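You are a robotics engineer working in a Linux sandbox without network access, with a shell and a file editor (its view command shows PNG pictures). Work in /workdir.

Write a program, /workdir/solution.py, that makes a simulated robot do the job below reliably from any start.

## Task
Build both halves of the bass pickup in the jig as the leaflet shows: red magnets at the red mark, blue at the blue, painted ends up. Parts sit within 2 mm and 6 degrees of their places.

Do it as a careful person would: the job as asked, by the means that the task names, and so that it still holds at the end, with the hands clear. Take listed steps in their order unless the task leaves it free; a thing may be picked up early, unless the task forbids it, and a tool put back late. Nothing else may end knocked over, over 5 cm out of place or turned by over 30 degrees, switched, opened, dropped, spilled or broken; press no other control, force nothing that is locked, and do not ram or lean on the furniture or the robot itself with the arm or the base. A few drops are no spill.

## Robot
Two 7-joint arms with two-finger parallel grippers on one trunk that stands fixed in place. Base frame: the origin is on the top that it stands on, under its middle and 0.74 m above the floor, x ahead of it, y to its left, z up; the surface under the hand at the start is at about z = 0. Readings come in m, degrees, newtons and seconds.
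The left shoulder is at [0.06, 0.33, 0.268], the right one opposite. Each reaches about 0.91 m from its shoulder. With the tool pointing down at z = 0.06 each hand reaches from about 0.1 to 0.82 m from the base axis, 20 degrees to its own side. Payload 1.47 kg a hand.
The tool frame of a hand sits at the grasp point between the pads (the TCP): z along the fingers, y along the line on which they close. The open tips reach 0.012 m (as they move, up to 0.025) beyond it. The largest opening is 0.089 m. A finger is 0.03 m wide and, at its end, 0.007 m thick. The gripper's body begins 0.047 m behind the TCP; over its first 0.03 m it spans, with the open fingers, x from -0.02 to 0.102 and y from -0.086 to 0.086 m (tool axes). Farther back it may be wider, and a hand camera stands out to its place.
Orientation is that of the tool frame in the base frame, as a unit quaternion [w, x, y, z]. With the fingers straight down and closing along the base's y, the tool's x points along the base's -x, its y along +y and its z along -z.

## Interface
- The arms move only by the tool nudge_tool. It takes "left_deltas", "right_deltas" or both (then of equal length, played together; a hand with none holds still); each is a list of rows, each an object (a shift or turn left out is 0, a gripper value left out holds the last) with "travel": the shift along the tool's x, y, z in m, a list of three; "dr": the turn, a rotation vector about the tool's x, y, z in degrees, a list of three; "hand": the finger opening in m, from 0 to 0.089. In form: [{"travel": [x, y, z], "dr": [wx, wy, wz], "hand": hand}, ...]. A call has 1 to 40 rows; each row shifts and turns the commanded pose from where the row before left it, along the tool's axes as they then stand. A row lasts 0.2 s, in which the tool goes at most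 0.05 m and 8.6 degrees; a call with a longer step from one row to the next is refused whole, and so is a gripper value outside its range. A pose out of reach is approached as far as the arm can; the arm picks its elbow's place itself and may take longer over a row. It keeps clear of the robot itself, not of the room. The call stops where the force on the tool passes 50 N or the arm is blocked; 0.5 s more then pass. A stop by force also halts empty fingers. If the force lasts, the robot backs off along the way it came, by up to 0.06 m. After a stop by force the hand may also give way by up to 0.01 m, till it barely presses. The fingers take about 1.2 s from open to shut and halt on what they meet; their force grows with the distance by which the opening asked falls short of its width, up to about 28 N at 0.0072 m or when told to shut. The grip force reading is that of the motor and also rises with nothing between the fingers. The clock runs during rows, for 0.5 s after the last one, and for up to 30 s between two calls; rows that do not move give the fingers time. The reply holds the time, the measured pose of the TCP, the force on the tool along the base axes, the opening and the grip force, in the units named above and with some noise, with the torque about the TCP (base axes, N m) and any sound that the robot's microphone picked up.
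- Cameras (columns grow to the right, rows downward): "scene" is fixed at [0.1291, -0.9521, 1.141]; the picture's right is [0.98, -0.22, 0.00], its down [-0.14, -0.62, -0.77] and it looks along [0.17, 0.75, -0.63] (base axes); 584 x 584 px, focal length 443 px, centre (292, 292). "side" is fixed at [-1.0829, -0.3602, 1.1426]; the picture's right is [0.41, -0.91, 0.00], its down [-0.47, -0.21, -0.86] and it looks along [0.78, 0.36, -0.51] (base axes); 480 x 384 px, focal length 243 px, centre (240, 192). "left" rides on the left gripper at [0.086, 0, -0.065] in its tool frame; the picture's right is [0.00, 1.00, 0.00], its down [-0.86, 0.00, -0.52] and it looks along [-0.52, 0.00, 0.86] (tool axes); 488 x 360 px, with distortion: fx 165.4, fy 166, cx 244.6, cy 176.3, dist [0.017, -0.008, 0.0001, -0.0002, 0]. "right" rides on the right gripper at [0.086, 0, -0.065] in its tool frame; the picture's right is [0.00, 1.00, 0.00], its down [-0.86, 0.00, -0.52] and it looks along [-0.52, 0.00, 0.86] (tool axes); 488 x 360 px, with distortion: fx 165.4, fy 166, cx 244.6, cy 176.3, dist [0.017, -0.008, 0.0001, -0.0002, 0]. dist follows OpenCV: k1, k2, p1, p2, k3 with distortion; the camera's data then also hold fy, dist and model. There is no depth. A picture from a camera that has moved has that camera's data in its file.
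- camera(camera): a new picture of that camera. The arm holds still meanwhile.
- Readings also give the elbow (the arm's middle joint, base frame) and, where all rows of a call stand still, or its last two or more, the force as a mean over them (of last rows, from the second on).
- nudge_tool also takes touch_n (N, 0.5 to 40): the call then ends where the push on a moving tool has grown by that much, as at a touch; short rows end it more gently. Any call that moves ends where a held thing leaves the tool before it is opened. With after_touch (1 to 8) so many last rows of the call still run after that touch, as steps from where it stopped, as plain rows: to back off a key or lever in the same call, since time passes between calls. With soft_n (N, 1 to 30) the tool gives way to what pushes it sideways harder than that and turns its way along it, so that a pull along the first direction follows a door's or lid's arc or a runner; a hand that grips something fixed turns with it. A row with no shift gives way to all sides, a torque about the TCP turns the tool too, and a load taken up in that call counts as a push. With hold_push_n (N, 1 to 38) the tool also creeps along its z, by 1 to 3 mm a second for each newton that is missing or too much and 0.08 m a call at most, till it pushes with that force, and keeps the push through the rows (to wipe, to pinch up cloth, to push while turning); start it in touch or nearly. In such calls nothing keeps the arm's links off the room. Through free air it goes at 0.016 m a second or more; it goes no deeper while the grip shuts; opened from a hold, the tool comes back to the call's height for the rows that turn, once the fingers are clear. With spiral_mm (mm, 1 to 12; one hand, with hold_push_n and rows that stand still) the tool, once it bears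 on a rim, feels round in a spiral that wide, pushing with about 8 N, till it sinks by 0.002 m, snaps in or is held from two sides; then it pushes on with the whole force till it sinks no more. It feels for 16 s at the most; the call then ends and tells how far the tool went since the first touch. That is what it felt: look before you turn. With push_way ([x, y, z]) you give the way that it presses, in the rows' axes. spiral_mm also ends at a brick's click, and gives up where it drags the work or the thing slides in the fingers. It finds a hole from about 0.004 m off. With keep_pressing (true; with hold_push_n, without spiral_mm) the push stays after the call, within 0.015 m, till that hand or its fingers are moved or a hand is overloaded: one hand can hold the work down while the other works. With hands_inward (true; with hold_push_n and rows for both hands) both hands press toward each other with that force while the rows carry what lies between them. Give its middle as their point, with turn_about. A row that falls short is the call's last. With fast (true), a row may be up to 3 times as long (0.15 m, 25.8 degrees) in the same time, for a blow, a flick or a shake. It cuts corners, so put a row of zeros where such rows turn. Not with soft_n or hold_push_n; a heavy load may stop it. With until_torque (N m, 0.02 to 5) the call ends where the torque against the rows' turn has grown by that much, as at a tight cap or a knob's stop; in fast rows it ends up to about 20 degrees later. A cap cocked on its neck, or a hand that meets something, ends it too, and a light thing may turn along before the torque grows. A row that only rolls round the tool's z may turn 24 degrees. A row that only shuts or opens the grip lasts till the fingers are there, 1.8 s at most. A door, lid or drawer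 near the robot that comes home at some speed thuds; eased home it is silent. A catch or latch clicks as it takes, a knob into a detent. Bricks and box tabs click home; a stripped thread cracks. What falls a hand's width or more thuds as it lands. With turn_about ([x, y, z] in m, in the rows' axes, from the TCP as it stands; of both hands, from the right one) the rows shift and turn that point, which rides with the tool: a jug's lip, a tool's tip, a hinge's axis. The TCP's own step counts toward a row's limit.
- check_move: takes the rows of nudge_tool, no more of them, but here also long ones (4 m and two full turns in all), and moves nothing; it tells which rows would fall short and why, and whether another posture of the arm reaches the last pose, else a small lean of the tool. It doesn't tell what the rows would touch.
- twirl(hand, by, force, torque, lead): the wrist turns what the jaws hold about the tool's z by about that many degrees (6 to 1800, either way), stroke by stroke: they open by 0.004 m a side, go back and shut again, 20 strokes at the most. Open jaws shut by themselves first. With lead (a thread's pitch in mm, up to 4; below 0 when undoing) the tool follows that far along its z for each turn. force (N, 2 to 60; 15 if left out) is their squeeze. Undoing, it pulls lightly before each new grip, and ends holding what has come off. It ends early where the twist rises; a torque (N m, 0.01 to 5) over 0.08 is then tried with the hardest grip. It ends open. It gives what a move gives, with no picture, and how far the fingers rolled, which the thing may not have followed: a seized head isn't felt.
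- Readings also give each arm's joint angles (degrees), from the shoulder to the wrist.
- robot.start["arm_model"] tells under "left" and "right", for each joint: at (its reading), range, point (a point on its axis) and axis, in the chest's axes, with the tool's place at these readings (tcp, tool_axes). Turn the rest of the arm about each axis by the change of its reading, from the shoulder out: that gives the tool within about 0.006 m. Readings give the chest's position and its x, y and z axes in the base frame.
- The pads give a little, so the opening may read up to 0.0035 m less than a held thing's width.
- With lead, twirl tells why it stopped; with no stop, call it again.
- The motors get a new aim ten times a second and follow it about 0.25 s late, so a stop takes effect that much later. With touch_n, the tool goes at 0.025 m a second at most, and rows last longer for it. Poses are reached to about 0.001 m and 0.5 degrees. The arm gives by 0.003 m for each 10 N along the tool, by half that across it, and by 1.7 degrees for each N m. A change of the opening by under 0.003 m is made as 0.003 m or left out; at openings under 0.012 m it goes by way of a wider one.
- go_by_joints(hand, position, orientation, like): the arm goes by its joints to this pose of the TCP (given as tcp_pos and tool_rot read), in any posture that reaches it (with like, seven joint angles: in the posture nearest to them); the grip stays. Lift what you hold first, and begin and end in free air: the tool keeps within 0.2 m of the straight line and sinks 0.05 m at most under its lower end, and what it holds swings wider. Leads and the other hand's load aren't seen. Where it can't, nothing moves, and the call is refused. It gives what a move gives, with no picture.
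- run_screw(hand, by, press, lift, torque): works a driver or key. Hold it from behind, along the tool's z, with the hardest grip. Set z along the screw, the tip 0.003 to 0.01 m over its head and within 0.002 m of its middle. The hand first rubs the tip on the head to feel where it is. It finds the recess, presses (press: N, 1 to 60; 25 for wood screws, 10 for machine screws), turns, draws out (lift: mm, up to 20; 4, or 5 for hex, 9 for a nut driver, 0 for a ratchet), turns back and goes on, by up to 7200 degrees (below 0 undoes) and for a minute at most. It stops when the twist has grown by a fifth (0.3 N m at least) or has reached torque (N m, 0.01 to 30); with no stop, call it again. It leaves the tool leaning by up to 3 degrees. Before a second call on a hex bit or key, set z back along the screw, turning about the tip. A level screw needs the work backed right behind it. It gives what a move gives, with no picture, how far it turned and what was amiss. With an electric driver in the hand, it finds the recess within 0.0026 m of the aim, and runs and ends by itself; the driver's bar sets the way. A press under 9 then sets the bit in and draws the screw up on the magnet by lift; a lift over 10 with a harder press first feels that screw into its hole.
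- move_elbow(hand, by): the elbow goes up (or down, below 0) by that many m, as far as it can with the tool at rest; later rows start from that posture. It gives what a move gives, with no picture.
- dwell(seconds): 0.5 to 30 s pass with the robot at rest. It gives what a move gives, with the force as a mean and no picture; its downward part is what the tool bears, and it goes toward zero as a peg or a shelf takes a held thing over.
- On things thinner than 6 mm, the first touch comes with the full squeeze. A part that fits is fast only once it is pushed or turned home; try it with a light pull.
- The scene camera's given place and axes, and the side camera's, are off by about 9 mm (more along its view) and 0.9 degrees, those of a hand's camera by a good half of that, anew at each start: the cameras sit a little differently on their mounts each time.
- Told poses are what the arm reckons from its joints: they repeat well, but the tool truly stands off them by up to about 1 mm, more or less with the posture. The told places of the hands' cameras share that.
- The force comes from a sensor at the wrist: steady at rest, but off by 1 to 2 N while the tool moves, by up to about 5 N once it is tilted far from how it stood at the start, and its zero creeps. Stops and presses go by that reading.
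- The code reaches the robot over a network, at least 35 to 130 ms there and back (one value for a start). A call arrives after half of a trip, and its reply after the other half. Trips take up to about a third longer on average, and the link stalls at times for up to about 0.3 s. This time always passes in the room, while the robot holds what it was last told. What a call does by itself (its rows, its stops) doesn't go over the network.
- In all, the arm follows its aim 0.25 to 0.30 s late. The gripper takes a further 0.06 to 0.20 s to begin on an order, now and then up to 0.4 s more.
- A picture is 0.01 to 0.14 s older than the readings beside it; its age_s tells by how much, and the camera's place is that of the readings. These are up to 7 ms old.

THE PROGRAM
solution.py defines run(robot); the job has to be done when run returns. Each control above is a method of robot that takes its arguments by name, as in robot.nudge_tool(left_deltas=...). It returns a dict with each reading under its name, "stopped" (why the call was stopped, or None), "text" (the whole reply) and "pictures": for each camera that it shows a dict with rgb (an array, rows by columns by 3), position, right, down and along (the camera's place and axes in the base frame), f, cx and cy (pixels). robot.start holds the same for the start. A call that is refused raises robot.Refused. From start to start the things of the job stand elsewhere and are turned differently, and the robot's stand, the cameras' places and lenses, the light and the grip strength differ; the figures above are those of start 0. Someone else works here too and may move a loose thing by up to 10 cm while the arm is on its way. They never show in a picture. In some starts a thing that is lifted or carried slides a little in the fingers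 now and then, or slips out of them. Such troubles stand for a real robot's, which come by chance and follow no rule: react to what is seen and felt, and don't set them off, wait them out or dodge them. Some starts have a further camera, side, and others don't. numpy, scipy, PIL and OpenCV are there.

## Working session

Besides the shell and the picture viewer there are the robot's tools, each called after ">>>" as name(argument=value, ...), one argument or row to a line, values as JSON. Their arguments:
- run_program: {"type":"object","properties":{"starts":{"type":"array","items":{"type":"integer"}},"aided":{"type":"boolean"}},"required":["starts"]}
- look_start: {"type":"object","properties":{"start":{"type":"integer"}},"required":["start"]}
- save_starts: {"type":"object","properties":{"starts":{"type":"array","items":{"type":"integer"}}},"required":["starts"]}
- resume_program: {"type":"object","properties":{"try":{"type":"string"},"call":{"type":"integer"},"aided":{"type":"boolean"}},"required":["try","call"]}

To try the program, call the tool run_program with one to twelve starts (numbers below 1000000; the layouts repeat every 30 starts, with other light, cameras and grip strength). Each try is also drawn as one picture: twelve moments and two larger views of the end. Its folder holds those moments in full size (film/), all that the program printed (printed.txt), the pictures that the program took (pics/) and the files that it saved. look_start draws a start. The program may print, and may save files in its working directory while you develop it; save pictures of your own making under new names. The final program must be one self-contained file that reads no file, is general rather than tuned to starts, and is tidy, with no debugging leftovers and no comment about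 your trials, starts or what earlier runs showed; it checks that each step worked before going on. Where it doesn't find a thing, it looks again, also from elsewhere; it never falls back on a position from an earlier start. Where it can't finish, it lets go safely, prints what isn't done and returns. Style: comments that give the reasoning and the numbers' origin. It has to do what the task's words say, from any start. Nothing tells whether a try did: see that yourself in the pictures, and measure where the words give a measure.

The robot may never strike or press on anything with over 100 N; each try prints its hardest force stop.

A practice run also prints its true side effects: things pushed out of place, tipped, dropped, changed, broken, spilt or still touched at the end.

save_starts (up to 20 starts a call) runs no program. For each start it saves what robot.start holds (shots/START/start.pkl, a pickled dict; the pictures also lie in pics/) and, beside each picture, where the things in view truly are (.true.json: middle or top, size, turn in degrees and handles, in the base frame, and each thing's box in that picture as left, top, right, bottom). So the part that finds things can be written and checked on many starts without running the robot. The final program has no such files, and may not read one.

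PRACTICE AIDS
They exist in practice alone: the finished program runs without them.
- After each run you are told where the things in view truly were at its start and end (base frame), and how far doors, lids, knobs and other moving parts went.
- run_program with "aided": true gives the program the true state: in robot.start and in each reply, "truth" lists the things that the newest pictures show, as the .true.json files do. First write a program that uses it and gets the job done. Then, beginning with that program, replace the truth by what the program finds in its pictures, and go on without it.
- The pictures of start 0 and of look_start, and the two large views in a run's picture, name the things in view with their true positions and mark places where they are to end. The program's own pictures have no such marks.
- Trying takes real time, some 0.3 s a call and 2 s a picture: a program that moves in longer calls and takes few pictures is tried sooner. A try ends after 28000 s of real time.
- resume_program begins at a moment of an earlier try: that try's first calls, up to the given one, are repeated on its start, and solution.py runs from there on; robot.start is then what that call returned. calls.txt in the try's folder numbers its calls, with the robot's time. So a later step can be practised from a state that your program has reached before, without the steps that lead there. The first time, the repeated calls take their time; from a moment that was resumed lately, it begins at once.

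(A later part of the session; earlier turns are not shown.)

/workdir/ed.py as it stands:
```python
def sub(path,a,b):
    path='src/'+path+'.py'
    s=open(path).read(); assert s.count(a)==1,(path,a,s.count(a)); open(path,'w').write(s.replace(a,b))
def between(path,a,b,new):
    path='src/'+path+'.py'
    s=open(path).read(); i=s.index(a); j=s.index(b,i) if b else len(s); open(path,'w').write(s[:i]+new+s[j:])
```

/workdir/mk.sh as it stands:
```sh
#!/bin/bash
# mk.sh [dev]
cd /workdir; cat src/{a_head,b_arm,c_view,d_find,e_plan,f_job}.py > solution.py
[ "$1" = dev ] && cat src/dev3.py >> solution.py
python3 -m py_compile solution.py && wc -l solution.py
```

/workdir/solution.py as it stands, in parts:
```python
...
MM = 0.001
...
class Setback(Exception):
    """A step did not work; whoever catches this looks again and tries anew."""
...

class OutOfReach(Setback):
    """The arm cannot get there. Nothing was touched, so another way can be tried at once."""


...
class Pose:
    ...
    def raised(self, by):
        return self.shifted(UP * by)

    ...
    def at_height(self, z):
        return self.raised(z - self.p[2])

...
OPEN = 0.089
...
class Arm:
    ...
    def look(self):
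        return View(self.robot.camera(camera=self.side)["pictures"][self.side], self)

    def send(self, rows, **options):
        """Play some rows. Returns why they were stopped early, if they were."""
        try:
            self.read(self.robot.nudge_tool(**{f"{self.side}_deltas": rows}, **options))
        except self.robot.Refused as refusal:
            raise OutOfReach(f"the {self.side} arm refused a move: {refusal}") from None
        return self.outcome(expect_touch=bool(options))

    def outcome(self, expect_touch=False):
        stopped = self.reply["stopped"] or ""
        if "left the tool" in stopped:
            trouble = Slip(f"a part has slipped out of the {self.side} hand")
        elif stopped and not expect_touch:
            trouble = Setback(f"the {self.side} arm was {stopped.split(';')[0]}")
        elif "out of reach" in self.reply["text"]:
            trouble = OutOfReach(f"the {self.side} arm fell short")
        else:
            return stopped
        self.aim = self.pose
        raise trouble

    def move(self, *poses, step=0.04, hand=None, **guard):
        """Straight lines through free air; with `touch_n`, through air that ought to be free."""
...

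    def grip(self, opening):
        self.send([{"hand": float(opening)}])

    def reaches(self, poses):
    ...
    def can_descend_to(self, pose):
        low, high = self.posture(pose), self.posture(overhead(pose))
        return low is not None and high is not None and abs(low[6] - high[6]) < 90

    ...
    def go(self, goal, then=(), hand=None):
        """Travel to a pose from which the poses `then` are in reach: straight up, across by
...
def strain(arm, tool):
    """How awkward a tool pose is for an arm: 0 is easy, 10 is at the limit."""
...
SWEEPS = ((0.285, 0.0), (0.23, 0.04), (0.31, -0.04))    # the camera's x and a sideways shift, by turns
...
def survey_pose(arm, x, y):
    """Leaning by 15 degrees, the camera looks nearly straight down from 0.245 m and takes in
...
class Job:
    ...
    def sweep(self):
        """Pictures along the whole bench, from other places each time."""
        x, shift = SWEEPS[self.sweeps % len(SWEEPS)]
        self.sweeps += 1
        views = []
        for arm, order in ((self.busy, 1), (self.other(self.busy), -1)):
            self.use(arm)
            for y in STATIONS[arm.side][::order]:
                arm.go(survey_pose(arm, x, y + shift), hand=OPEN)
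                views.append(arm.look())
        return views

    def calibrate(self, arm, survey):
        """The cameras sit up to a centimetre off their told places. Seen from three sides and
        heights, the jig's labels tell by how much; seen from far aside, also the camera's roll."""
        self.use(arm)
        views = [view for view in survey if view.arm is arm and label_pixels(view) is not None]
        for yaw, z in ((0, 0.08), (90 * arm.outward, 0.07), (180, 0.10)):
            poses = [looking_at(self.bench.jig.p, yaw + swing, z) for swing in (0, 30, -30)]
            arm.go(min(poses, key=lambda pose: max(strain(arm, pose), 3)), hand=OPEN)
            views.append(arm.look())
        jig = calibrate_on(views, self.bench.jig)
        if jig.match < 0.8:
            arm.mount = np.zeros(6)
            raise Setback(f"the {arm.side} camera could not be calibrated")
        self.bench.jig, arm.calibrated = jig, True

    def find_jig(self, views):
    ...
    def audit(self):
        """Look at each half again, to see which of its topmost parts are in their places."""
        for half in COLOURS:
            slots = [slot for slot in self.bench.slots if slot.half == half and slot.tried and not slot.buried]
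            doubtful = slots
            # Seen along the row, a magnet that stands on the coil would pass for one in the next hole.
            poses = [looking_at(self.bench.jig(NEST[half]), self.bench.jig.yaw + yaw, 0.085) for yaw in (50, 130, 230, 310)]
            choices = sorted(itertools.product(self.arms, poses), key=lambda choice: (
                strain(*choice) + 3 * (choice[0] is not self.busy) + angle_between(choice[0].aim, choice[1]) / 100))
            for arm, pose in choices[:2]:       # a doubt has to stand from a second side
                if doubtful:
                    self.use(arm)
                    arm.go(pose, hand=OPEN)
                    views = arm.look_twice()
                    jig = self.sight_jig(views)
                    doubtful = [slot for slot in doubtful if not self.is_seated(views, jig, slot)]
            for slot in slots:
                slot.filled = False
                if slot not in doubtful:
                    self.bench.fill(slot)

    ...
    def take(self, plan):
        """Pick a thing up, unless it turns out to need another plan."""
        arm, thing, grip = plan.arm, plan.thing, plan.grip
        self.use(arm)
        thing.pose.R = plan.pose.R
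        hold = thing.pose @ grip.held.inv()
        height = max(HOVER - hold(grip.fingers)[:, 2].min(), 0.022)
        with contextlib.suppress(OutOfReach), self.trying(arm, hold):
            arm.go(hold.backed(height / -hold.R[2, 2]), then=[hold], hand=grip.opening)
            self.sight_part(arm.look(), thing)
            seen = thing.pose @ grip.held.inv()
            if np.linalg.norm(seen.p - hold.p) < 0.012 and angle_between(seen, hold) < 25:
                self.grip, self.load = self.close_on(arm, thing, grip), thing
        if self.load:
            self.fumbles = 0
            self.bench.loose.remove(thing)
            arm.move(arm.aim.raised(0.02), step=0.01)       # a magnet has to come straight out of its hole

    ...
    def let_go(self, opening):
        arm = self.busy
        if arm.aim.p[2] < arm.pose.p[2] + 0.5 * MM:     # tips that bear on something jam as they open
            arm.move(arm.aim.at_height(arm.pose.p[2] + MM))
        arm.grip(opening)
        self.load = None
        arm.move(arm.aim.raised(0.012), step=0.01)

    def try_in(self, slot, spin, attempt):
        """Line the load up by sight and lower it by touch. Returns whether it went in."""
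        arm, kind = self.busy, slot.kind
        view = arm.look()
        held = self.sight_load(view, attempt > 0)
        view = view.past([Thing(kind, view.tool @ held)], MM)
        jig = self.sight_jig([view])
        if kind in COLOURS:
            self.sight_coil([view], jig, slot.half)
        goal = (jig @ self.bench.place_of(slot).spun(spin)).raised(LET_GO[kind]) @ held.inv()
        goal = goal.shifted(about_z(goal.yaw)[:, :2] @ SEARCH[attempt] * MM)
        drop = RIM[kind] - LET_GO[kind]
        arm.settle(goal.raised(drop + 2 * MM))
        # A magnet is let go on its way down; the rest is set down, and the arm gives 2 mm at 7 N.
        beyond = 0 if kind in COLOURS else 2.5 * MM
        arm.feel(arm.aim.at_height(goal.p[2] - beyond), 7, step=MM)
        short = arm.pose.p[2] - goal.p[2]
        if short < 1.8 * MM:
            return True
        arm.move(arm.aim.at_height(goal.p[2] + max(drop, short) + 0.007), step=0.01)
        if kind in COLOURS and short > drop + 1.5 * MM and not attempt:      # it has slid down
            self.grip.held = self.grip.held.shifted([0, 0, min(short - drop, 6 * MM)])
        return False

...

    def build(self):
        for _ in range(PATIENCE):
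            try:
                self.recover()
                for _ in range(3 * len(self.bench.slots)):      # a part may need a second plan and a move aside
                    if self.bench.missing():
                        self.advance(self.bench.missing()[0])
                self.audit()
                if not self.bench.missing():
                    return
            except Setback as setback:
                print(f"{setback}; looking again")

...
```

```bash
cd /workdir && cat > e3.py <<'E'
from ed import *
sub('a_head','''class OutOfReach(Setback):''','''class Jolt(Setback):
    """A move was stopped by force."""


class OutOfReach(Setback):''')
sub('b_arm','trouble = Setback(f"the {self.side} arm was {stopped','trouble = Jolt(f"the {self.side} arm was {stopped')
sub('b_arm','''    def grip(self, opening):
        self.send([{"hand": float(opening)}])
''','''    @staticmethod
    def insist(action):
        """Finger tips that graze something while they squeeze can chatter enough to stop a
        call. What drives them no deeper is simply done again."""
        for _ in range(3):
            with contextlib.suppress(Jolt):
                return action()
        return action()

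    def grip(self, opening):
        self.insist(lambda: self.send([{"hand": float(opening)}]))

    def lift(self, z):
        """Straight up to a height, slowly."""
        goal = self.aim.at_height(z)
        self.insist(lambda: self.move(goal, step=0.01))
''')
sub('f_job',"arm.move(arm.aim.raised(0.02), step=0.01)       # a magnet","arm.lift(arm.aim.p[2] + 0.02)       # a magnet")
sub('f_job',"            arm.move(arm.aim.at_height(arm.pose.p[2] + MM))","            arm.lift(arm.pose.p[2] + MM)")
sub('f_job',"        arm.move(arm.aim.raised(0.012), step=0.01)","        arm.lift(arm.aim.p[2] + 0.012)")
sub('f_job',"arm.move(arm.aim.at_height(goal.p[2] + max(drop, short) + 0.007), step=0.01)","arm.lift(goal.p[2] + max(drop, short) + 0.007)")
between('f_job','''        views = []
        for shift in (0.06, -0.06):''','    def build(','''        # The jig may have been moved. It is looked at from two places that this arm can reach.
        x = SWEEPS[self.fumbles % len(SWEEPS)][0]
        poses = [survey_pose(arm, x, self.bench.jig.p[1] + arm.outward * by) for by in (0, 0.08, 0.16, 0.24)]
        views = []
        for pose in poses:
            if len(views) < 2:
                with contextlib.suppress(OutOfReach):
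                    arm.go(pose)
                    views.append(arm.look())
        if views:
            self.find_jig(views)

''')
sub('f_job','''            for arm, pose in choices[:2]:       # a doubt''','''            choices = [(arm, pose) for arm, pose in choices if arm.can_descend_to(pose)]
            for arm, pose in choices[:2]:       # a doubt''')
sub('f_job','''            arm.go(min(poses, key=lambda pose: max(strain(arm, pose), 3)), hand=OPEN)''','''            arm.go(min(poses, key=lambda pose: (not arm.can_descend_to(pose), max(strain(arm, pose), 3))), hand=OPEN)''')
E
python3 e3.py && ./mk.sh && cat t5.py | head -50; python3 -m pyflakes solution.py 2>&1 | head
```

```text
1776 solution.py
# offline planner check on the true layouts
from vt import *
import time,sys
G=load(['a_head','b_arm','c_view','d_find','e_plan']); globals().update(G)
st=pickle.load(open('shots/0/start.pkl','rb'))
class RR: start=st
NAMES={'plate':'plate','coil':'wound','cover':'cover','red':'north','blue':'south'}
def allthings(s):
    T={}
    for t in things(s): T[(t['name'],tuple(np.round(t['centre'],2)))]=t
    return list(T.values())
def why(B,slot):
    for t in B.loose:
        if t.kind==slot.kind: print('     XX',t.pose.p,t.lies,'to stand %.0f'%(1000*Box('stand',B.stand).distance(t.pose.p)[0]),'stand',B.stand.p,'to jig %.0f'%(1000*Box('jig',B.jig).distance(t.pose.p)[0]),'others %.0f'%(1000*min(b.distance(t.pose.p)[0] for b in B.others(t))))
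rng=np.random.default_rng(0)
for s in map(int,sys.argv[1:]) if sys.argv[1:] else range(30):
    T=allthings(s); arms=[Arm(RR,'left'),Arm(RR,'right')]; B=Bench(arms)
    j=[t for t in T if 'jig' in t['name']][0]; B.jig=Pose([*j['centre'][:2],.018],about_z(j['yaw']))
    ins=[t['centre'] for t in T if 'pole' in t['name'] and abs(t['centre'][2]-.022)<.002]
    best=None
    for x in(.26,.31):
        for y in np.arange(-.5,-.2,.05):
            P=Pose([x,y,.018],about_z(90)); e=sum(np.linalg.norm((P(STAND_HOLES)-c)[:,:2],axis=1).min() for c in ins)
            if best is None or e<best[0]: best=e,P
    B.stand=best[1]
    for t in T:
        for k,n in NAMES.items():
            if n in t['name']:
                c=np.array(t['centre'])
                if k in COLOURS and t['tilt']>45:
                    a=rng.uniform(0,360); P=lying(c+about_z(a)[:,0]*.00725,a)
                else: P=Pose(c+UP*SIZE[k][2]/2,about_z(t['yaw']))
                P.match=1; B.loose.append(Thing(k,P))
    leaf=[t for t in T if 'leaflet' in t['name']]
    busy=arms[0]; out=[]; t0=time.time(); lm=1
    for slot in B.slots:
        try: plan,sl=B.best_plan(slot,busy)
        except Setback as e: out.append('--' if 'nothing' in str(e) else 'XX'); 'nothing' in str(e) or why(B,slot); slot.filled=True; continue
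        if sl is None:
            out.append('%s!%.0f(%d)'%(plan.arm.side[0].upper(),plan.cost,plan.grip.drawback))
            plan.thing.pose=B.easiest(plan.arm,plan.grip,plan.thing,B.spare_places(plan.thing))[1]; plan.thing.pose.match=1
            try: plan,sl=B.best_plan(slot,plan.arm)
            except Setback as e: out.append('XX'); slot.filled=True; continue
        busy=plan.arm; B.loose.remove(plan.thing)
        tools=[plan.pose@plan.grip.held.inv()]
        if sl and not plan.thing.lies: tools.append(B.easiest(busy,plan.grip,plan.thing,B.ways_in(plan.thing,slot))[1]@plan.grip.held.inv())
        slot.filled=True
        if leaf:
            Lf=Pose([*leaf[0]['centre'][:2],0],about_z(leaf[0]['yaw']+90)).inv()
            for tool in tools:
python3.13: No module named pyflakes
```

```bash
cd /workdir && ls && wc -l solution.py && sed -n 1,120p solution.py
```

```text
__pycache__
base.py
e1.py
e2.py
e3.py
e4.py
e5.py
e6.py
e7.py
ed.py
ex1.py
ex10.py
ex11.py
ex12.py
ex13.py
ex14.py
ex2.py
ex3.py
ex4.py
ex5.py
ex6.py
ex7.py
ex8.py
ex9.py
fit1.py
fit2.pkl
fit2.py
kin_test.py
lg.sh
lib0.py
mk.sh
pics
runs
shots
solution.py
src
src_bak_0120
src_bak_0300
src_bak_0630
start0
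t1.py
t10.py
t11.py
t12.py
t13.py
t2.py
t20.py
t21.py
t22.py
t23.py
t24.py
t25.py
t26.py
t3.py
t4.py
t5.py
t6.py
t7.py
t8.py
t9.py
v
vt.py
vt2.py
1776 solution.py
import contextlib
import copy
import itertools

import cv2
import numpy as np
from scipy import ndimage
from scipy.optimize import least_squares
from scipy.spatial.transform import Rotation

MM = 0.001
UP = np.array([0.0, 0.0, 1.0])


class Setback(Exception):
    """A step did not work; whoever catches this looks again and tries anew."""


class Slip(Setback):
    """A part has left the hand."""


class Jolt(Setback):
    """A move was stopped by force."""


class OutOfReach(Setback):
    """The arm cannot get there. Nothing was touched, so another way can be tried at once."""


# --------------------------------------------------------------------------- geometry

def turn(vector):
    """Rotation matrix of a rotation vector (radians)."""
    return cv2.Rodrigues(np.asarray(vector, float))[0]


def turn_vector(matrix):
    return Rotation.from_matrix(matrix).as_rotvec()


def about_z(degrees):
    return turn([0, 0, np.radians(degrees)])


def about_y(degrees):
    return turn([0, np.radians(degrees), 0])


def pointing_down(yaw):
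    """Tool axes with the fingers down. At yaw 0 the hand's camera is on the robot's side."""
    return about_z(yaw) @ np.diag([-1.0, 1.0, -1.0])


def heading(vector):
    return np.degrees(np.arctan2(vector[1], vector[0]))


def wrap(degrees, period=360):
    return (degrees + period / 2) % period - period / 2


def unit(vector):
    return np.asarray(vector, float) / max(np.linalg.norm(vector), 1e-12)


class Pose:
    """A frame: `p` is its origin, the columns of `R` are its axes."""

    def __init__(self, p, R=np.eye(3)):
        self.p, self.R = np.array(p, float), np.array(R, float)

    def __call__(self, points):
        return np.asarray(points) @ self.R.T + self.p

    def __matmul__(self, other):
        return Pose(self(other.p), self.R @ other.R)

    def inv(self):
        return Pose(-self.R.T @ self.p, self.R.T)

    def shifted(self, by):
        return Pose(self.p + by, self.R)

    def raised(self, by):
        return self.shifted(UP * by)

    def backed(self, by):
        """Drawn back along its own z, as a hand draws back from what it points at."""
        return self.shifted(-self.R[:, 2] * by)

    def spun(self, degrees):
        return Pose(self.p, self.R @ about_z(degrees))

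    def levelled(self):
        return Pose(self.p, about_z(self.yaw))

    def at_height(self, z):
        return self.raised(z - self.p[2])

    def varied(self, change):
        """Shifted by change[:3] and turned by change[3:], along and about its own axes."""
        return self @ Pose(change[:3], turn(change[3:]))

    @property
    def yaw(self):
        return heading(self.R[:, 0])

    @property
    def tilt(self):
        return np.degrees(np.arccos(np.clip(abs(self.R[2, 2]), 0, 1)))



def angle_between(a, b):
    return np.degrees(np.linalg.norm(turn_vector(a.R.T @ b.R)))

# --------------------------------------------------------------------------- the arms

OPEN = 0.089
```

```bash
cd /workdir && cat mk.sh && cat t5.py && ls runs | tail -20
```

```text
#!/bin/bash
# mk.sh [dev]
cd /workdir; cat src/{a_head,b_arm,c_view,d_find,e_plan,f_job}.py > solution.py
[ "$1" = dev ] && cat src/dev3.py >> solution.py
python3 -m py_compile solution.py && wc -l solution.py
# offline planner check on the true layouts
from vt import *
import time,sys
G=load(['a_head','b_arm','c_view','d_find','e_plan']); globals().update(G)
st=pickle.load(open('shots/0/start.pkl','rb'))
class RR: start=st
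NAMES={'plate':'plate','coil':'wound','cover':'cover','red':'north','blue':'south'}
def allthings(s):
    T={}
    for t in things(s): T[(t['name'],tuple(np.round(t['centre'],2)))]=t
    return list(T.values())
def why(B,slot):
    for t in B.loose:
        if t.kind==slot.kind: print('     XX',t.pose.p,t.lies,'to stand %.0f'%(1000*Box('stand',B.stand).distance(t.pose.p)[0]),'stand',B.stand.p,'to jig %.0f'%(1000*Box('jig',B.jig).distance(t.pose.p)[0]),'others %.0f'%(1000*min(b.distance(t.pose.p)[0] for b in B.others(t))))
rng=np.random.default_rng(0)
for s in map(int,sys.argv[1:]) if sys.argv[1:] else range(30):
    T=allthings(s); arms=[Arm(RR,'left'),Arm(RR,'right')]; B=Bench(arms)
    j=[t for t in T if 'jig' in t['name']][0]; B.jig=Pose([*j['centre'][:2],.018],about_z(j['yaw']))
    ins=[t['centre'] for t in T if 'pole' in t['name'] and abs(t['centre'][2]-.022)<.002]
    best=None
    for x in(.26,.31):
        for y in np.arange(-.5,-.2,.05):
            P=Pose([x,y,.018],about_z(90)); e=sum(np.linalg.norm((P(STAND_HOLES)-c)[:,:2],axis=1).min() for c in ins)
            if best is None or e<best[0]: best=e,P
    B.stand=best[1]
    for t in T:
        for k,n in NAMES.items():
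            if n in t['name']:
                c=np.array(t['centre'])
                if k in COLOURS and t['tilt']>45:
                    a=rng.uniform(0,360); P=lying(c+about_z(a)[:,0]*.00725,a)
                else: P=Pose(c+UP*SIZE[k][2]/2,about_z(t['yaw']))
                P.match=1; B.loose.append(Thing(k,P))
    leaf=[t for t in T if 'leaflet' in t['name']]
    busy=arms[0]; out=[]; t0=time.time(); lm=1
    for slot in B.slots:
        try: plan,sl=B.best_plan(slot,busy)
        except Setback as e: out.append('--' if 'nothing' in str(e) else 'XX'); 'nothing' in str(e) or why(B,slot); slot.filled=True; continue
        if sl is None:
            out.append('%s!%.0f(%d)'%(plan.arm.side[0].upper(),plan.cost,plan.grip.drawback))
            plan.thing.pose=B.easiest(plan.arm,plan.grip,plan.thing,B.spare_places(plan.thing))[1]; plan.thing.pose.match=1
            try: plan,sl=B.best_plan(slot,plan.arm)
            except Setback as e: out.append('XX'); slot.filled=True; continue
        busy=plan.arm; B.loose.remove(plan.thing)
        tools=[plan.pose@plan.grip.held.inv()]
        if sl and not plan.thing.lies: tools.append(B.easiest(busy,plan.grip,plan.thing,B.ways_in(plan.thing,slot))[1]@plan.grip.held.inv())
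        slot.filled=True
        if leaf:
            Lf=Pose([*leaf[0]['centre'][:2],0],about_z(leaf[0]['yaw']+90)).inv()
            for tool in tools:
                q=Lf(tool(HAND)); q=q[abs(q[:,1])<.25]
                if len(q): lm=min(lm,(-.096+.73*q[:,2]-q[:,0]).min())
        out.append('%s%s%s%.0f%s'%(busy.side[0].upper(),'~'*plan.thing.lies,'' if sl else '!',plan.cost,'(%d)'%plan.grip.drawback if plan.grip.drawback else ''))
    print(s,' '.join(out),'leaf %.0f t %.1f'%(lm*1000,time.time()-t0))
031_start10
031_start12
031_start19
032_start10
032_start12
032_start28
032_start34
033_start1
033_start28
033_start3
033_start47
034_start3
035_start3
036_start3
037_start62
037_start64
037_start66
037_start67
037_start68
037_start69
```

```bash
cd /workdir && sed -n 118,640p solution.py
```

```text
# --------------------------------------------------------------------------- the arms

OPEN = 0.089
TRAVEL_Z = 0.11     # a held magnet hangs 36 mm lower, a swing dips by up to 15 mm, the work is 40 mm high
WRIST = 0.25        # from the TCP back to the wrist
ROLL_LIMIT = 171    # the last joint ends at 175 degrees


def tip_reach(opening):
    """How far the finger tips stand beyond the TCP. The fingers swing on 55 mm links, which
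    stand straight at an opening of 17 mm: 12 mm when wide open, 25 mm at the most."""
    return 0.0253 - 0.055 + np.sqrt(0.055 ** 2 - ((opening - 0.017) / 2) ** 2)


def overhead(pose):
    return pose.at_height(max(pose.p[2], TRAVEL_Z))


class Linkage:
    """Kinematics from the robot's own arm model; used to choose postures."""

    def __init__(self, model, chest):
        self.at, self.limits = np.array(model["at"]), np.array(model["range"])
        self.points = chest(model["point"])
        self.axes = np.array([unit(a) for a in model["axis"]]) @ chest.R.T
        self.tool = chest @ Pose(model["tcp"], np.transpose(model["tool_axes"]))

    def forward(self, joints):
        """The tool's pose and the Jacobian."""
        link, points, axes = Pose([0, 0, 0]), [], []
        for point, axis, angle in zip(self.points, self.axes, np.radians(joints - self.at)):
            points.append(link(point))
            axes.append(link.R @ axis)
            R = turn(axis * angle)
            link = link @ Pose(point - R @ point, R)
        tool, axes = link @ self.tool, np.array(axes)
        return tool, np.vstack([np.cross(axes, tool.p - points).T, axes.T])

    def solve(self, pose, joints):
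        """Joint angles near `joints` that reach a pose, or None. The third joint, which
        would swing the elbow aside, stays as it is."""
        weight = np.array([1, 1, 1, 0.2, 0.2, 0.2])     # a radian counts as the hand's length
        for _ in range(30):
            tool, jacobian = self.forward(joints)
            error = np.r_[pose.p - tool.p, turn_vector(pose.R @ tool.R.T)] * weight
            if np.linalg.norm(error) < 0.5 * MM:
                return wrap(joints - self.limits.mean(1)) + self.limits.mean(1)
            jacobian = jacobian * weight[:, None] * (np.arange(7) != 2)
            step = np.degrees(jacobian.T @ np.linalg.solve(jacobian @ jacobian.T + 1e-5 * np.eye(6), error))
            joints = joints + step * min(1, 25 / abs(step).max())
        return None

    def stops_between(self, start, goal):
        """Turning each joint evenly swings the hand on an arc. Where that would dip or
        bulge toward the leaflet by over 15 mm, these postures on the way straighten it."""
        halfway = (start + goal) / 2
        a, b, middle = (self.forward(joints)[0] for joints in (start, goal, halfway))
        x, z = min(middle.p[0], max(a.p[0], b.p[0], 0.33)), max(middle.p[2], min(a.p[2], b.p[2]))
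        better = Pose([x, middle.p[1], z], middle.R)
        stop = self.solve(better, halfway) if np.linalg.norm(better.p - middle.p) > 0.015 else None
        if stop is None:
            return []
        stop[6] = halfway[6]
        return [*self.stops_between(start, stop), stop, *self.stops_between(stop, goal)]


def rows_through(start, poses, step, degrees):
    """Rows for nudge_tool that lead through the poses, none longer than step and degrees.
    The robot plays rows to 0.1 mm only, so each row makes up for the rounding of the last."""
    rows, before, reached = [], np.zeros(3), start
    for pose in poses:
        shift, spin = pose.p - start.p, turn_vector(start.R.T @ pose.R)
        if np.linalg.norm(before) > MM and unit(shift) @ unit(before) < 0.5:
            rows.append({})     # the arm lags by a row and would cut the corner
        count = int(np.ceil(max(np.linalg.norm(shift) / step,
                                np.degrees(np.linalg.norm(spin)) / degrees, 1e-9)))
        for t in np.arange(1, count + 1) / count:
            gap = reached.inv() @ Pose(start.p + shift * t, start.R @ turn(spin * t))
            travel, dr = gap.p.round(4), np.degrees(turn_vector(gap.R)).round(1)
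            rows.append({"travel": travel.tolist(), "dr": dr.tolist()})
            reached = reached.varied(np.r_[travel, np.radians(dr)])
        start, before = pose, shift
    return rows


class Arm:
    def __init__(self, robot, side):
        start = robot.start
        self.robot, self.side = robot, side
        chest = Pose(start["chest position"], np.transpose(start["chest axes"]))
        self.linkage = Linkage(start["arm_model"][side], chest)
        self.column = self.linkage.points[0, :2]
        self.outward = np.sign(self.column[1])
        self.read(start)
        self.aim = self.pose        # rows count from the commanded pose, not the measured one
        self.eye = self.pose.inv()(start["pictures"][side]["position"])
        self.mount = np.zeros(6)    # how the camera sits off its told place, in its own axes
        self.calibrated = False

    def read(self, reply):
        def get(name):
            return np.array(reply[f"{self.side}_{name}"], float)
        self.pose = Pose(get("tcp_pos"), Rotation.from_quat(np.roll(get("tool_rot"), -1)).as_matrix())
        self.force, self.joints = get("contact_force"), get("joint angles")
        self.opening, self.reply = float(get("gripper_width")), reply

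    def look(self):
        return View(self.robot.camera(camera=self.side)["pictures"][self.side], self)

    def send(self, rows, **options):
        """Play some rows. Returns why they were stopped early, if they were."""
        try:
            self.read(self.robot.nudge_tool(**{f"{self.side}_deltas": rows}, **options))
        except self.robot.Refused as refusal:
            raise OutOfReach(f"the {self.side} arm refused a move: {refusal}") from None
        return self.outcome(expect_touch=bool(options))

    def outcome(self, expect_touch=False):
        stopped = self.reply["stopped"] or ""
        if "left the tool" in stopped:
            trouble = Slip(f"a part has slipped out of the {self.side} hand")
        elif stopped and not expect_touch:
            trouble = Jolt(f"the {self.side} arm was {stopped.split(';')[0]}")
        elif "out of reach" in self.reply["text"]:
            trouble = OutOfReach(f"the {self.side} arm fell short")
        else:
            return stopped
        self.aim = self.pose
        raise trouble

    def move(self, *poses, step=0.04, hand=None, **guard):
        """Straight lines through free air; with `touch_n`, through air that ought to be free."""
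        rows = rows_through(self.aim, poses, step, 8.4)
        if hand is not None:
            rows[0]["hand"] = float(hand)
        for first in range(0, len(rows), 40):
            if self.send(rows[first:first + 40], **guard):
                self.aim = self.pose
                raise Setback(f"the {self.side} hand met something on its way")
        # The tool ends a steady half millimetre off its aim, give or take as much at random.
        # Taking over a part of each miss cancels the one without chasing the other.
        miss = poses[-1].inv() @ self.pose
        share = 0.4 if np.linalg.norm(miss.p) < 2 * MM else 0.8
        self.aim = poses[-1].varied(np.r_[miss.p, turn_vector(miss.R)] * share)

    def settle(self, goal):
        """Come down onto a pose, and again from a little higher if that left the tool beside it."""
        self.move(goal, step=4 * MM, touch_n=10)
        for _ in range(3):
            if np.linalg.norm((self.pose.p - goal.p)[:2]) > 0.35 * MM:
                self.move(goal.raised(2 * MM), goal, touch_n=10)

    def feel(self, pose, newtons, step=2 * MM, slow=1.0):
        """Go straight toward a pose until something pushes back. A stop acts a row late, so
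        the last stretch (`slow`), where a touch is due, goes in short steps."""
        start = self.aim
        way = unit(pose.p - start.p)
        near = pose.shifted(-way * slow) if np.linalg.norm(pose.p - start.p) > slow else start
        rows = rows_through(start, [near], 5 * MM, 4) if near is not start else []
        rows += rows_through(near, [pose], step, 4)
        touched = any(self.send(rows[first:first + 40], touch_n=newtons) for first in range(0, len(rows), 40))
        # After a touch the commanded pose stays on the line, as far along as the tool got.
        self.aim = Pose(start.p + way * ((self.pose.p - start.p) @ way), pose.R) if touched else pose
        return touched

    @staticmethod
    def insist(action):
        """Finger tips that graze something while they squeeze can chatter enough to stop a
        call. What drives them no deeper is simply done again."""
        for _ in range(3):
            with contextlib.suppress(Jolt):
                return action()
        return action()

    def grip(self, opening):
        self.insist(lambda: self.send([{"hand": float(opening)}]))

    def lift(self, z):
        """Straight up to a height, slowly."""
        goal = self.aim.at_height(z)
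        self.insist(lambda: self.move(goal, step=0.01))

    def reaches(self, poses):
        rows = rows_through(self.aim, poses, 0.3, 60)
        return "every row is in reach" in self.robot.check_move(**{f"{self.side}_deltas": rows})["text"]

    def first_in_reach(self, poses):
        return next((pose for pose in poses[:-1] if self.reaches([pose])), poses[-1])

    def look_twice(self):
        """Pictures from here and from 50 mm aside. One alone can't tell a tilt of 3 degrees from none."""
        first = self.look()
        self.move(self.first_in_reach([self.aim @ Pose([0, aside, 0]) for aside in (0.05, -0.05)]))
        return [first, self.look()]

    def rise(self):
        """Up to travelling height; slanting toward the bench's middle if a shoulder is in the way."""
        if self.aim.p[2] < TRAVEL_Z - 0.005:
            inward = unit([0.35, 0, 0] - self.aim.at_height(0).p)
            self.move(self.first_in_reach([overhead(self.aim).shifted(inward * by) for by in (0, 0.03, 0.06)]))

    def bearing(self, pose):
        """The direction in which the wrist stands from the arm's column."""
        return heading(pose.backed(WRIST).p[:2] - self.column)

    def roll(self, pose):
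        """The last joint's angle with the fingers down and the elbow up. Its two ends lie
        where the camera faces the column."""
        return wrap(heading(pose.R[:, 1] - np.cross(UP, pose.R[:, 0])) + 90 - self.bearing(pose))

    def posture(self, pose):
        """The joint angles at a pose with the elbow straight up, or None if the wrist would
        be near the end of its roll, or so nearly straight that it flips over."""
        # The left arm's first and last joint count the other way round.
        guess = np.array([-self.outward * self.bearing(pose), 0, 0, 130, 0, 50, self.outward * self.roll(pose)])
        joints = self.linkage.solve(pose, guess)
        return None if joints is None or abs(joints[6]) > ROLL_LIMIT or joints[5] < 10 else joints

    def can_descend_to(self, pose):
        low, high = self.posture(pose), self.posture(overhead(pose))
        return low is not None and high is not None and abs(low[6] - high[6]) < 90

    def swing(self, pose, joints):
        orientation = np.roll(Rotation.from_matrix(pose.R).as_quat(), 1)
        try:
            self.read(self.robot.go_by_joints(hand=self.side, position=pose.p.tolist(),
                                              orientation=orientation.tolist(), like=joints.tolist()))
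        except self.robot.Refused:
            raise OutOfReach(f"the {self.side} arm finds no way to {pose.p.round(3)}") from None
        self.outcome()
        self.aim = pose

    def go(self, goal, then=(), hand=None):
        """Travel to a pose from which the poses `then` are in reach: straight up, across by
        the joints, straight down. On long rows the elbow would wander until a joint jams."""
        if np.linalg.norm(goal.p[:2] - self.aim.p[:2]) > 0.03 or angle_between(self.aim, goal) > 20:
            joints = self.posture(overhead(goal))
            if joints is None:
                raise OutOfReach(f"the {self.side} arm has no posture for {goal.p.round(3)}")
            self.rise()
            for stop in self.linkage.stops_between(self.joints, joints):
                self.swing(self.linkage.forward(stop)[0], stop)
            self.swing(overhead(goal), joints)
        if not self.reaches([goal, *then]):
            raise OutOfReach(f"the {self.side} arm cannot reach {goal.p.round(3)}")
        self.move(goal, hand=hand)

# --------------------------------------------------------------------------- pictures

class View:
    """One picture of a hand's camera, with the geometry that goes with it."""

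    def __init__(self, picture, arm):
        self.arm, self.tool = arm, arm.pose
        self.rgb = picture["rgb"].astype(np.float32)
        self.focal = np.array([picture["f"], picture.get("fy", picture["f"])])
        self.centre = np.array([picture["cx"], picture["cy"]])
        self.dist = np.array(picture.get("dist", np.zeros(5)))
        u, _, vt = np.linalg.svd(np.transpose([picture[k] for k in ("right", "down", "along")]))
        # The picture's own position is rounded to 1 mm; the tool's reading is ten times finer.
        self.told = Pose(self.tool(arm.eye), u @ vt)
        # What blocks the view, as boxes (a frame and two corners): each finger and its knuckle.
        half, tip = arm.opening / 2, tip_reach(arm.opening)
        self.blinds = [(self.tool, [-0.0158, side * (half + 0.3 * MM), -0.06], [0.0158, side * (half + thick), end])
                       for side in (1, -1) for thick, end in ((0.011, tip + 0.5 * MM), (0.045, tip - 0.036))]

    def past(self, things, margin):
        """The same view, for whatever shows past some things."""
        view = copy.copy(self)
        view.blinds = self.blinds + [(thing.pose, corners(thing.kind).min(0) - margin,
                                      corners(thing.kind).max(0) + margin) for thing in things]
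        return view

    def camera(self, mount=None):
        return self.told.varied(self.arm.mount if mount is None else mount)

    def project(self, points, mount=None):
        camera = self.camera(mount)
        local = (np.asarray(points) - camera.p) @ camera.R
        flat = np.clip(local[..., :2] / np.maximum(local[..., 2:], 1e-4), -2.2, 2.2)
        x, y = flat[..., 0], flat[..., 1]
        k1, k2, p1, p2, k3 = self.dist
        r2 = np.minimum(x * x + y * y, 4.0)
        radial = 1 + r2 * (k1 + r2 * (k2 + r2 * k3))
        bent = np.stack([x * radial + 2 * p1 * x * y + p2 * (r2 + 2 * x * x),
                         y * radial + 2 * p2 * x * y + p1 * (r2 + 2 * y * y)], -1)
        return bent * self.focal + self.centre

    def rays(self, pixels):
        matrix = np.diag([*self.focal, 1.0])
        matrix[:2, 2] = self.centre
        flat = cv2.undistortPoints(np.reshape(pixels, (-1, 1, 2)).astype(float), matrix, self.dist)
        return np.c_[flat[:, 0], np.ones(len(flat))] @ self.camera().R.T

    def on_level(self, pixels, z):
        """Where the pixels' rays meet the level z."""
        origin, rays = self.camera().p, self.rays(pixels)
        return origin + rays * ((z - origin[2]) / np.minimum(rays[:, 2:], -1e-6))

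    def sample(self, pixels, image=None):
        image = self.rgb if image is None else image
        grid = np.asarray(pixels, np.float32).reshape(-1, pixels.shape[-2], 2)
        values = cv2.remap(image, grid, None, cv2.INTER_CUBIC, borderMode=cv2.BORDER_REPLICATE)
        return values.reshape(pixels.shape[:-1] + image.shape[2:])

    def sees(self, points):
        """Which points lie in the picture and are not hidden."""
        pixels = self.project(points)
        height, width = self.rgb.shape[:2]
        seen = (pixels.min(-1) > 4) & (pixels[..., 0] < width - 5) & (pixels[..., 1] < height - 75)
        for frame, *ends in self.blinds:
            eye = frame.inv()(self.camera().p)
            way = frame.inv()(points) - eye
            way[abs(way) < 1e-9] = 1e-9
            a, b = ((corner - eye) / way for corner in ends)
            enter, leave = np.minimum(a, b).max(-1), np.maximum(a, b).min(-1)
            seen &= (enter > leave) | (enter > 1)
        return seen


# --------------------------------------------------------------------------- fitting outlines

# Colour keys: the weights for red, green and blue under which a shape is brighter than
# what lies around it. ANY takes an edge between any two colours.
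ANY = np.zeros(3)
BRIGHT = np.ones(3) / np.sqrt(3)
DARK = -BRIGHT
PAINT = {"red": unit([1.0, -1.45, 0.45]), "blue": unit([0.35, -1.35, 1.0])}


def edges(points, tangents, inside, key):
    """Samples of an outline, one to a row: place, direction, a point inside, colour key."""
    points = np.asarray(points, float)
    return np.hstack([np.broadcast_to(part, points.shape) for part in (points, tangents, inside, key)])


def oblong(length, width, key, middle=(0, 0, 0), corner=3 * MM):
    """The straight sides of a level rectangle, sampled every 2.5 mm."""
    sides = []
    for along, across, span, reach in ((0, 1, length, width), (1, 0, width, length)):
        steps = np.linspace(corner - span / 2, span / 2 - corner, int(span / 0.0025) - 1)
        for sign in (1, -1):
            points = np.outer(steps, np.eye(3)[along]) + np.eye(3)[across] * sign * reach / 2
            sides.append(edges(points + middle, np.eye(3)[along], middle, key))
    return np.vstack(sides)


def arc(middle, radius, key, start=0.0, span=2 * np.pi, count=16, inside=None):
    angle = start + span * (np.arange(count) + 0.5) / count
    cos, sin = np.cos(angle), np.sin(angle)
    return edges(np.c_[cos, sin, 0 * cos] * radius + middle, np.c_[-sin, cos, 0 * cos],
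                 middle if inside is None else inside, key)


def find_edges(view, pose, outline, reach, swell):
    """For each visible sample: its place, the edge pixel found within `reach` px across the
    outline (grown by `swell` px), the direction across, and whether there was an edge at all."""
    outline = outline[view.sees(pose(outline[:, :3]))]
    points, keys = outline[:, :3], outline[:, 9:]
    if not len(points):
        return points, np.zeros((0, 2)), np.zeros((0, 2)), np.zeros(0, bool)
    pixels = view.project(pose(points))
    along = view.project(pose(points + outline[:, 3:6] * 1e-4)) - pixels
    along /= np.maximum(np.linalg.norm(along, axis=1, keepdims=True), 1e-9)
    across = along[:, ::-1] * [1, -1]
    across *= np.sign(((pixels - view.project(pose(outline[:, 6:9]))) * across).sum(1))[:, None]
    pixels = pixels + across * swell
    steps = np.arange(-reach - 1, reach + 1.01, 0.25)
    lines = pixels[:, None] + across[:, None] * steps[:, None]
    profile = sum(view.sample(lines + k * along[:, None]) for k in (-0.7, 0, 0.7)) / 3
    slope = ndimage.gaussian_filter1d(profile, 2.0, axis=1, order=1) * 4
    strength = np.where(keys.any(1)[:, None], -(slope * keys[:, None]).sum(2),
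                        np.linalg.norm(slope, axis=2))
    peaks = (strength == ndimage.maximum_filter1d(strength, 3, axis=1)) & (abs(steps) <= reach)
    best = np.clip((strength * peaks * np.exp(-(steps / reach) ** 2)).argmax(1), 1, len(steps) - 2)
    rows = np.arange(len(points))
    a, b, c = (strength[rows, best + k] for k in (-1, 0, 1))
    offset = steps[best] + 0.125 * np.clip((a - c) / np.minimum(a - 2 * b + c, -1e-9), -1, 1)
    found = peaks[rows, best] & (b > 2.5)       # grain alone gives up to 2 levels a pixel
    return points, pixels + across * offset[:, None], across, found


def leeway(x=0.0, y=0.0, z=0.0, roll=0.0, pitch=0.0, yaw=0.0, swell=0.0):
    """How far a pose may be off along and about its own axes, in mm and degrees, and by how
    many pixels the thing may look larger or smaller all round."""
    return np.maximum(np.r_[np.array([x, y, z]) * MM, np.radians([roll, pitch, yaw]), swell], 1e-7)


MOUNT_LEEWAY = leeway(6, 6, 6, 0.6, 0.6, 0.6)[:6]       # the makers' figures for a hand's camera
BLEED = 0.6     # in a soft picture, a bright bench eats up to a pixel into a magnet's paint


def fit(views, shape, guess, loose, reaches=(4, 2.5, 1.5, 1.5), calibrate=False):
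    """The pose at which a shape's outline lies best on the edges in the views.

    `shape(eye)` gives the outline as seen from a point in its own frame. With `calibrate`
    the camera's mount is solved for, too. The pose gets a `match`: the share of the visible
    outline that lies within 0.8 px of an edge, and `seen`: the share that is visible."""
    arm = views[0].arm
    scale = np.r_[loose, MOUNT_LEEWAY] if calibrate else loose
    state = np.r_[np.zeros(7), arm.mount / MOUNT_LEEWAY] if calibrate else np.zeros(7)

    def misfit(state, pairs):
        change, swell, mount = np.split(state * scale, [6, 7])
        pose, mount = guess.varied(change), mount if calibrate else None
        return swell + np.concatenate([((view.project(pose(points), mount) - pixels) * across).sum(1)
                                       for view, (points, pixels, across, _) in zip(views, pairs)])

    for reach in reaches:
        pose, swell = guess.varied((state * scale)[:6]), state[6] * scale[6]
        outlines = [shape(pose.inv()(view.camera().p)) for view in views]
        pairs = [find_edges(view, pose, outline, reach, swell) for view, outline in zip(views, outlines)]
        found = np.concatenate([pair[3] for pair in pairs])
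        error = misfit(state, pairs)
        slopes = np.transpose([(misfit(state + step * 1e-6 / scale, pairs) - error) * size / 1e-6
                               for step, size in zip(np.eye(len(state)), scale)])
        change = np.zeros(len(state))
        for tolerance in np.geomspace(reach, max(0.35, reach / 5), 5):
            # Stray edges weigh little. Neighbouring samples share their errors, so each
            # counts as good to 0.6 px only, though it scatters by 0.2.
            weight = found / (1 + ((error + slopes @ change) / tolerance) ** 2) / 0.6 ** 2
            change = -np.linalg.solve(slopes.T @ (slopes * weight[:, None]) + np.eye(len(state)),
                                      slopes.T @ (error * weight) + state)
        state = state + change
        if calibrate:
            arm.mount = state[7:] * MOUNT_LEEWAY
    pose = guess.varied((state * scale)[:6])
    pose.match = np.sum(found & (abs(misfit(state, pairs)) < 0.8)) / max(len(found), 1)
    pose.seen = len(found) / sum(map(len, outlines))
    return pose


# --------------------------------------------------------------------------- the things
# Sizes in m, measured by triangulation. A thing's frame has its origin in the middle of its
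# top face (for a magnet: of its painted end), z up and x along its length.

COLOURS = ("red", "blue")
SIZE = {"plate": (0.056, 0.026, 0.002), "coil": (0.056, 0.026, 0.016), "cover": (0.061, 0.031, 0.014),
        "jig": (0.190, 0.130, 0.018), "stand": (0.140, 0.096, 0.018),
        "bracket": (0.012, 0.034, 0.005),
        "red": (0.008, 0.008, 0.020), "blue": (0.008, 0.008, 0.020),
        "coil on edge": (0.056, 0.016, 0.026), "cover on edge": (0.061, 0.014, 0.031),
        "upturned cover": (0.061, 0.031, 0.014)}
# How a part may come to rest after a fall. Plates and coils are the same either way up.
TUMBLED = {"coil on edge": "coil", "cover on edge": "cover", "upturned cover": "cover"}
COVER_DEPTH = 0.0125
JIG_TOP, BOARD_TOP, STAND_HOLE_FLOOR = SIZE["jig"][2], 0.008, 0.012
BRACKETS = np.array([[x, 0, SIZE["bracket"][2]] for x in (-0.026, 0.026)])    # from a nest's middle
NEST = {"red": np.array([-0.040, 0.022, 0]), "blue": np.array([0.040, -0.022, 0])}
MARK = {"red": np.array([-0.040, 0.051, 0]), "blue": np.array([0.040, -0.051, 0])}
MARK_SIZE = (0.062, 0.014)
HOLES = np.outer([-0.018, -0.006, 0.006, 0.018], [1, 0, 0])
HOLE_RADIUS = {"coil": 0.0041, "cover": 0.0044}
STAND_HOLES = np.array([[x, y, 0] for x in (-0.048, -0.016, 0.016, 0.048) for y in (-0.026, 0.026)])
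MAGNET_RADIUS, MAGNET_LENGTH = 0.004, 0.020
BAND = (0.001, 0.0045)      # the paint's full width lies this far below the chamfered end
CAP = -UP * np.mean(BAND)

OUTLINE = {
    "jig": np.vstack([oblong(*MARK_SIZE, PAINT[c], MARK[c] + 0.3 * MM * UP, 1.5 * MM) for c in COLOURS]),
    "plate": oblong(0.0555, 0.0256, ANY),       # its edges are rounded off a little
    "upturned cover": oblong(0.061, 0.031, BRIGHT),
    "cover on edge": oblong(0.059, 0.014, BRIGHT),
    "coil on edge": oblong(0.052, 0.0135, ANY, -1.5 * MM * UP),     # the copper between its flanges
    **{kind: oblong(*SIZE[kind][:2], ANY) for kind in ("coil", "cover", "stand")},
}


def flat_shape(kind, holes=()):
    """The outline of a thing's top face, with those of its four holes that are open."""
    outline = np.vstack([OUTLINE[kind], *(arc(hole, HOLE_RADIUS[kind], DARK) for hole in holes)])
    return lambda eye: outline


def upturned_shape(eye):
    """The outline of a cover's rim, and of as much of its holes as shows through it."""
    holes = np.vstack([arc(hole - UP * COVER_DEPTH, HOLE_RADIUS["cover"], ANY) for hole in HOLES])
    at_rim = holes[:, :3] + (eye - holes[:, :3]) * COVER_DEPTH / (eye[2] + COVER_DEPTH)
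    shows = (abs(at_rim) < np.divide(SIZE["cover"], 2) - 2 * MM).all(1)
    return np.vstack([OUTLINE["upturned cover"], holes[shows]])


def magnet_shape(colour, body=False):
    """The outline of a magnet's painted end and, with `body`, of its bare steel too."""
    def shape(eye):
        facing = np.arctan2(eye[1], eye[0])
        near, far = facing - np.pi / 2, facing + np.pi / 2
        key = PAINT[colour]
        parts = [arc(-UP * BAND[0], MAGNET_RADIUS, key, far if eye[2] > 0 else near, np.pi, 10, CAP),
                 arc(-UP * BAND[1], MAGNET_RADIUS, key, near, np.pi, 10, CAP)]
        for side in (near, far):
            rim = np.array([np.cos(side), np.sin(side), 0]) * MAGNET_RADIUS
            parts.append(edges(rim - np.outer(np.linspace(*BAND, 3), UP), UP, CAP, key))
            if body:
                parts.append(edges(rim - np.outer(np.linspace(0.35, 0.9, 8), UP * MAGNET_LENGTH), UP, CAP, ANY))
        if body:
            parts.append(arc(-UP * (MAGNET_LENGTH - BAND[0]), MAGNET_RADIUS, ANY,
                             far if eye[2] < -MAGNET_LENGTH else near, np.pi, 6, CAP))
        return np.vstack(parts)
    return shape


def loose_shape(kind, body=False):
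    if kind in COLOURS:
        return magnet_shape(kind, body)
    if kind == "upturned cover":
        return upturned_shape
    return flat_shape(kind, HOLES if kind in HOLE_RADIUS else ())


def convinces(kind, pose):
    """Whether a close-up fit shows the part. Stray edges make up 0.6 of a large outline at the most."""
    return pose.match > (0.5 if kind in COLOURS else 0.65)


def name_of(part):
    return f"{part} magnet" if part in COLOURS else part


class Thing:
    def __init__(self, kind, pose):
        self.kind, self.pose, self.part = kind, pose, TUMBLED.get(kind, kind)
```

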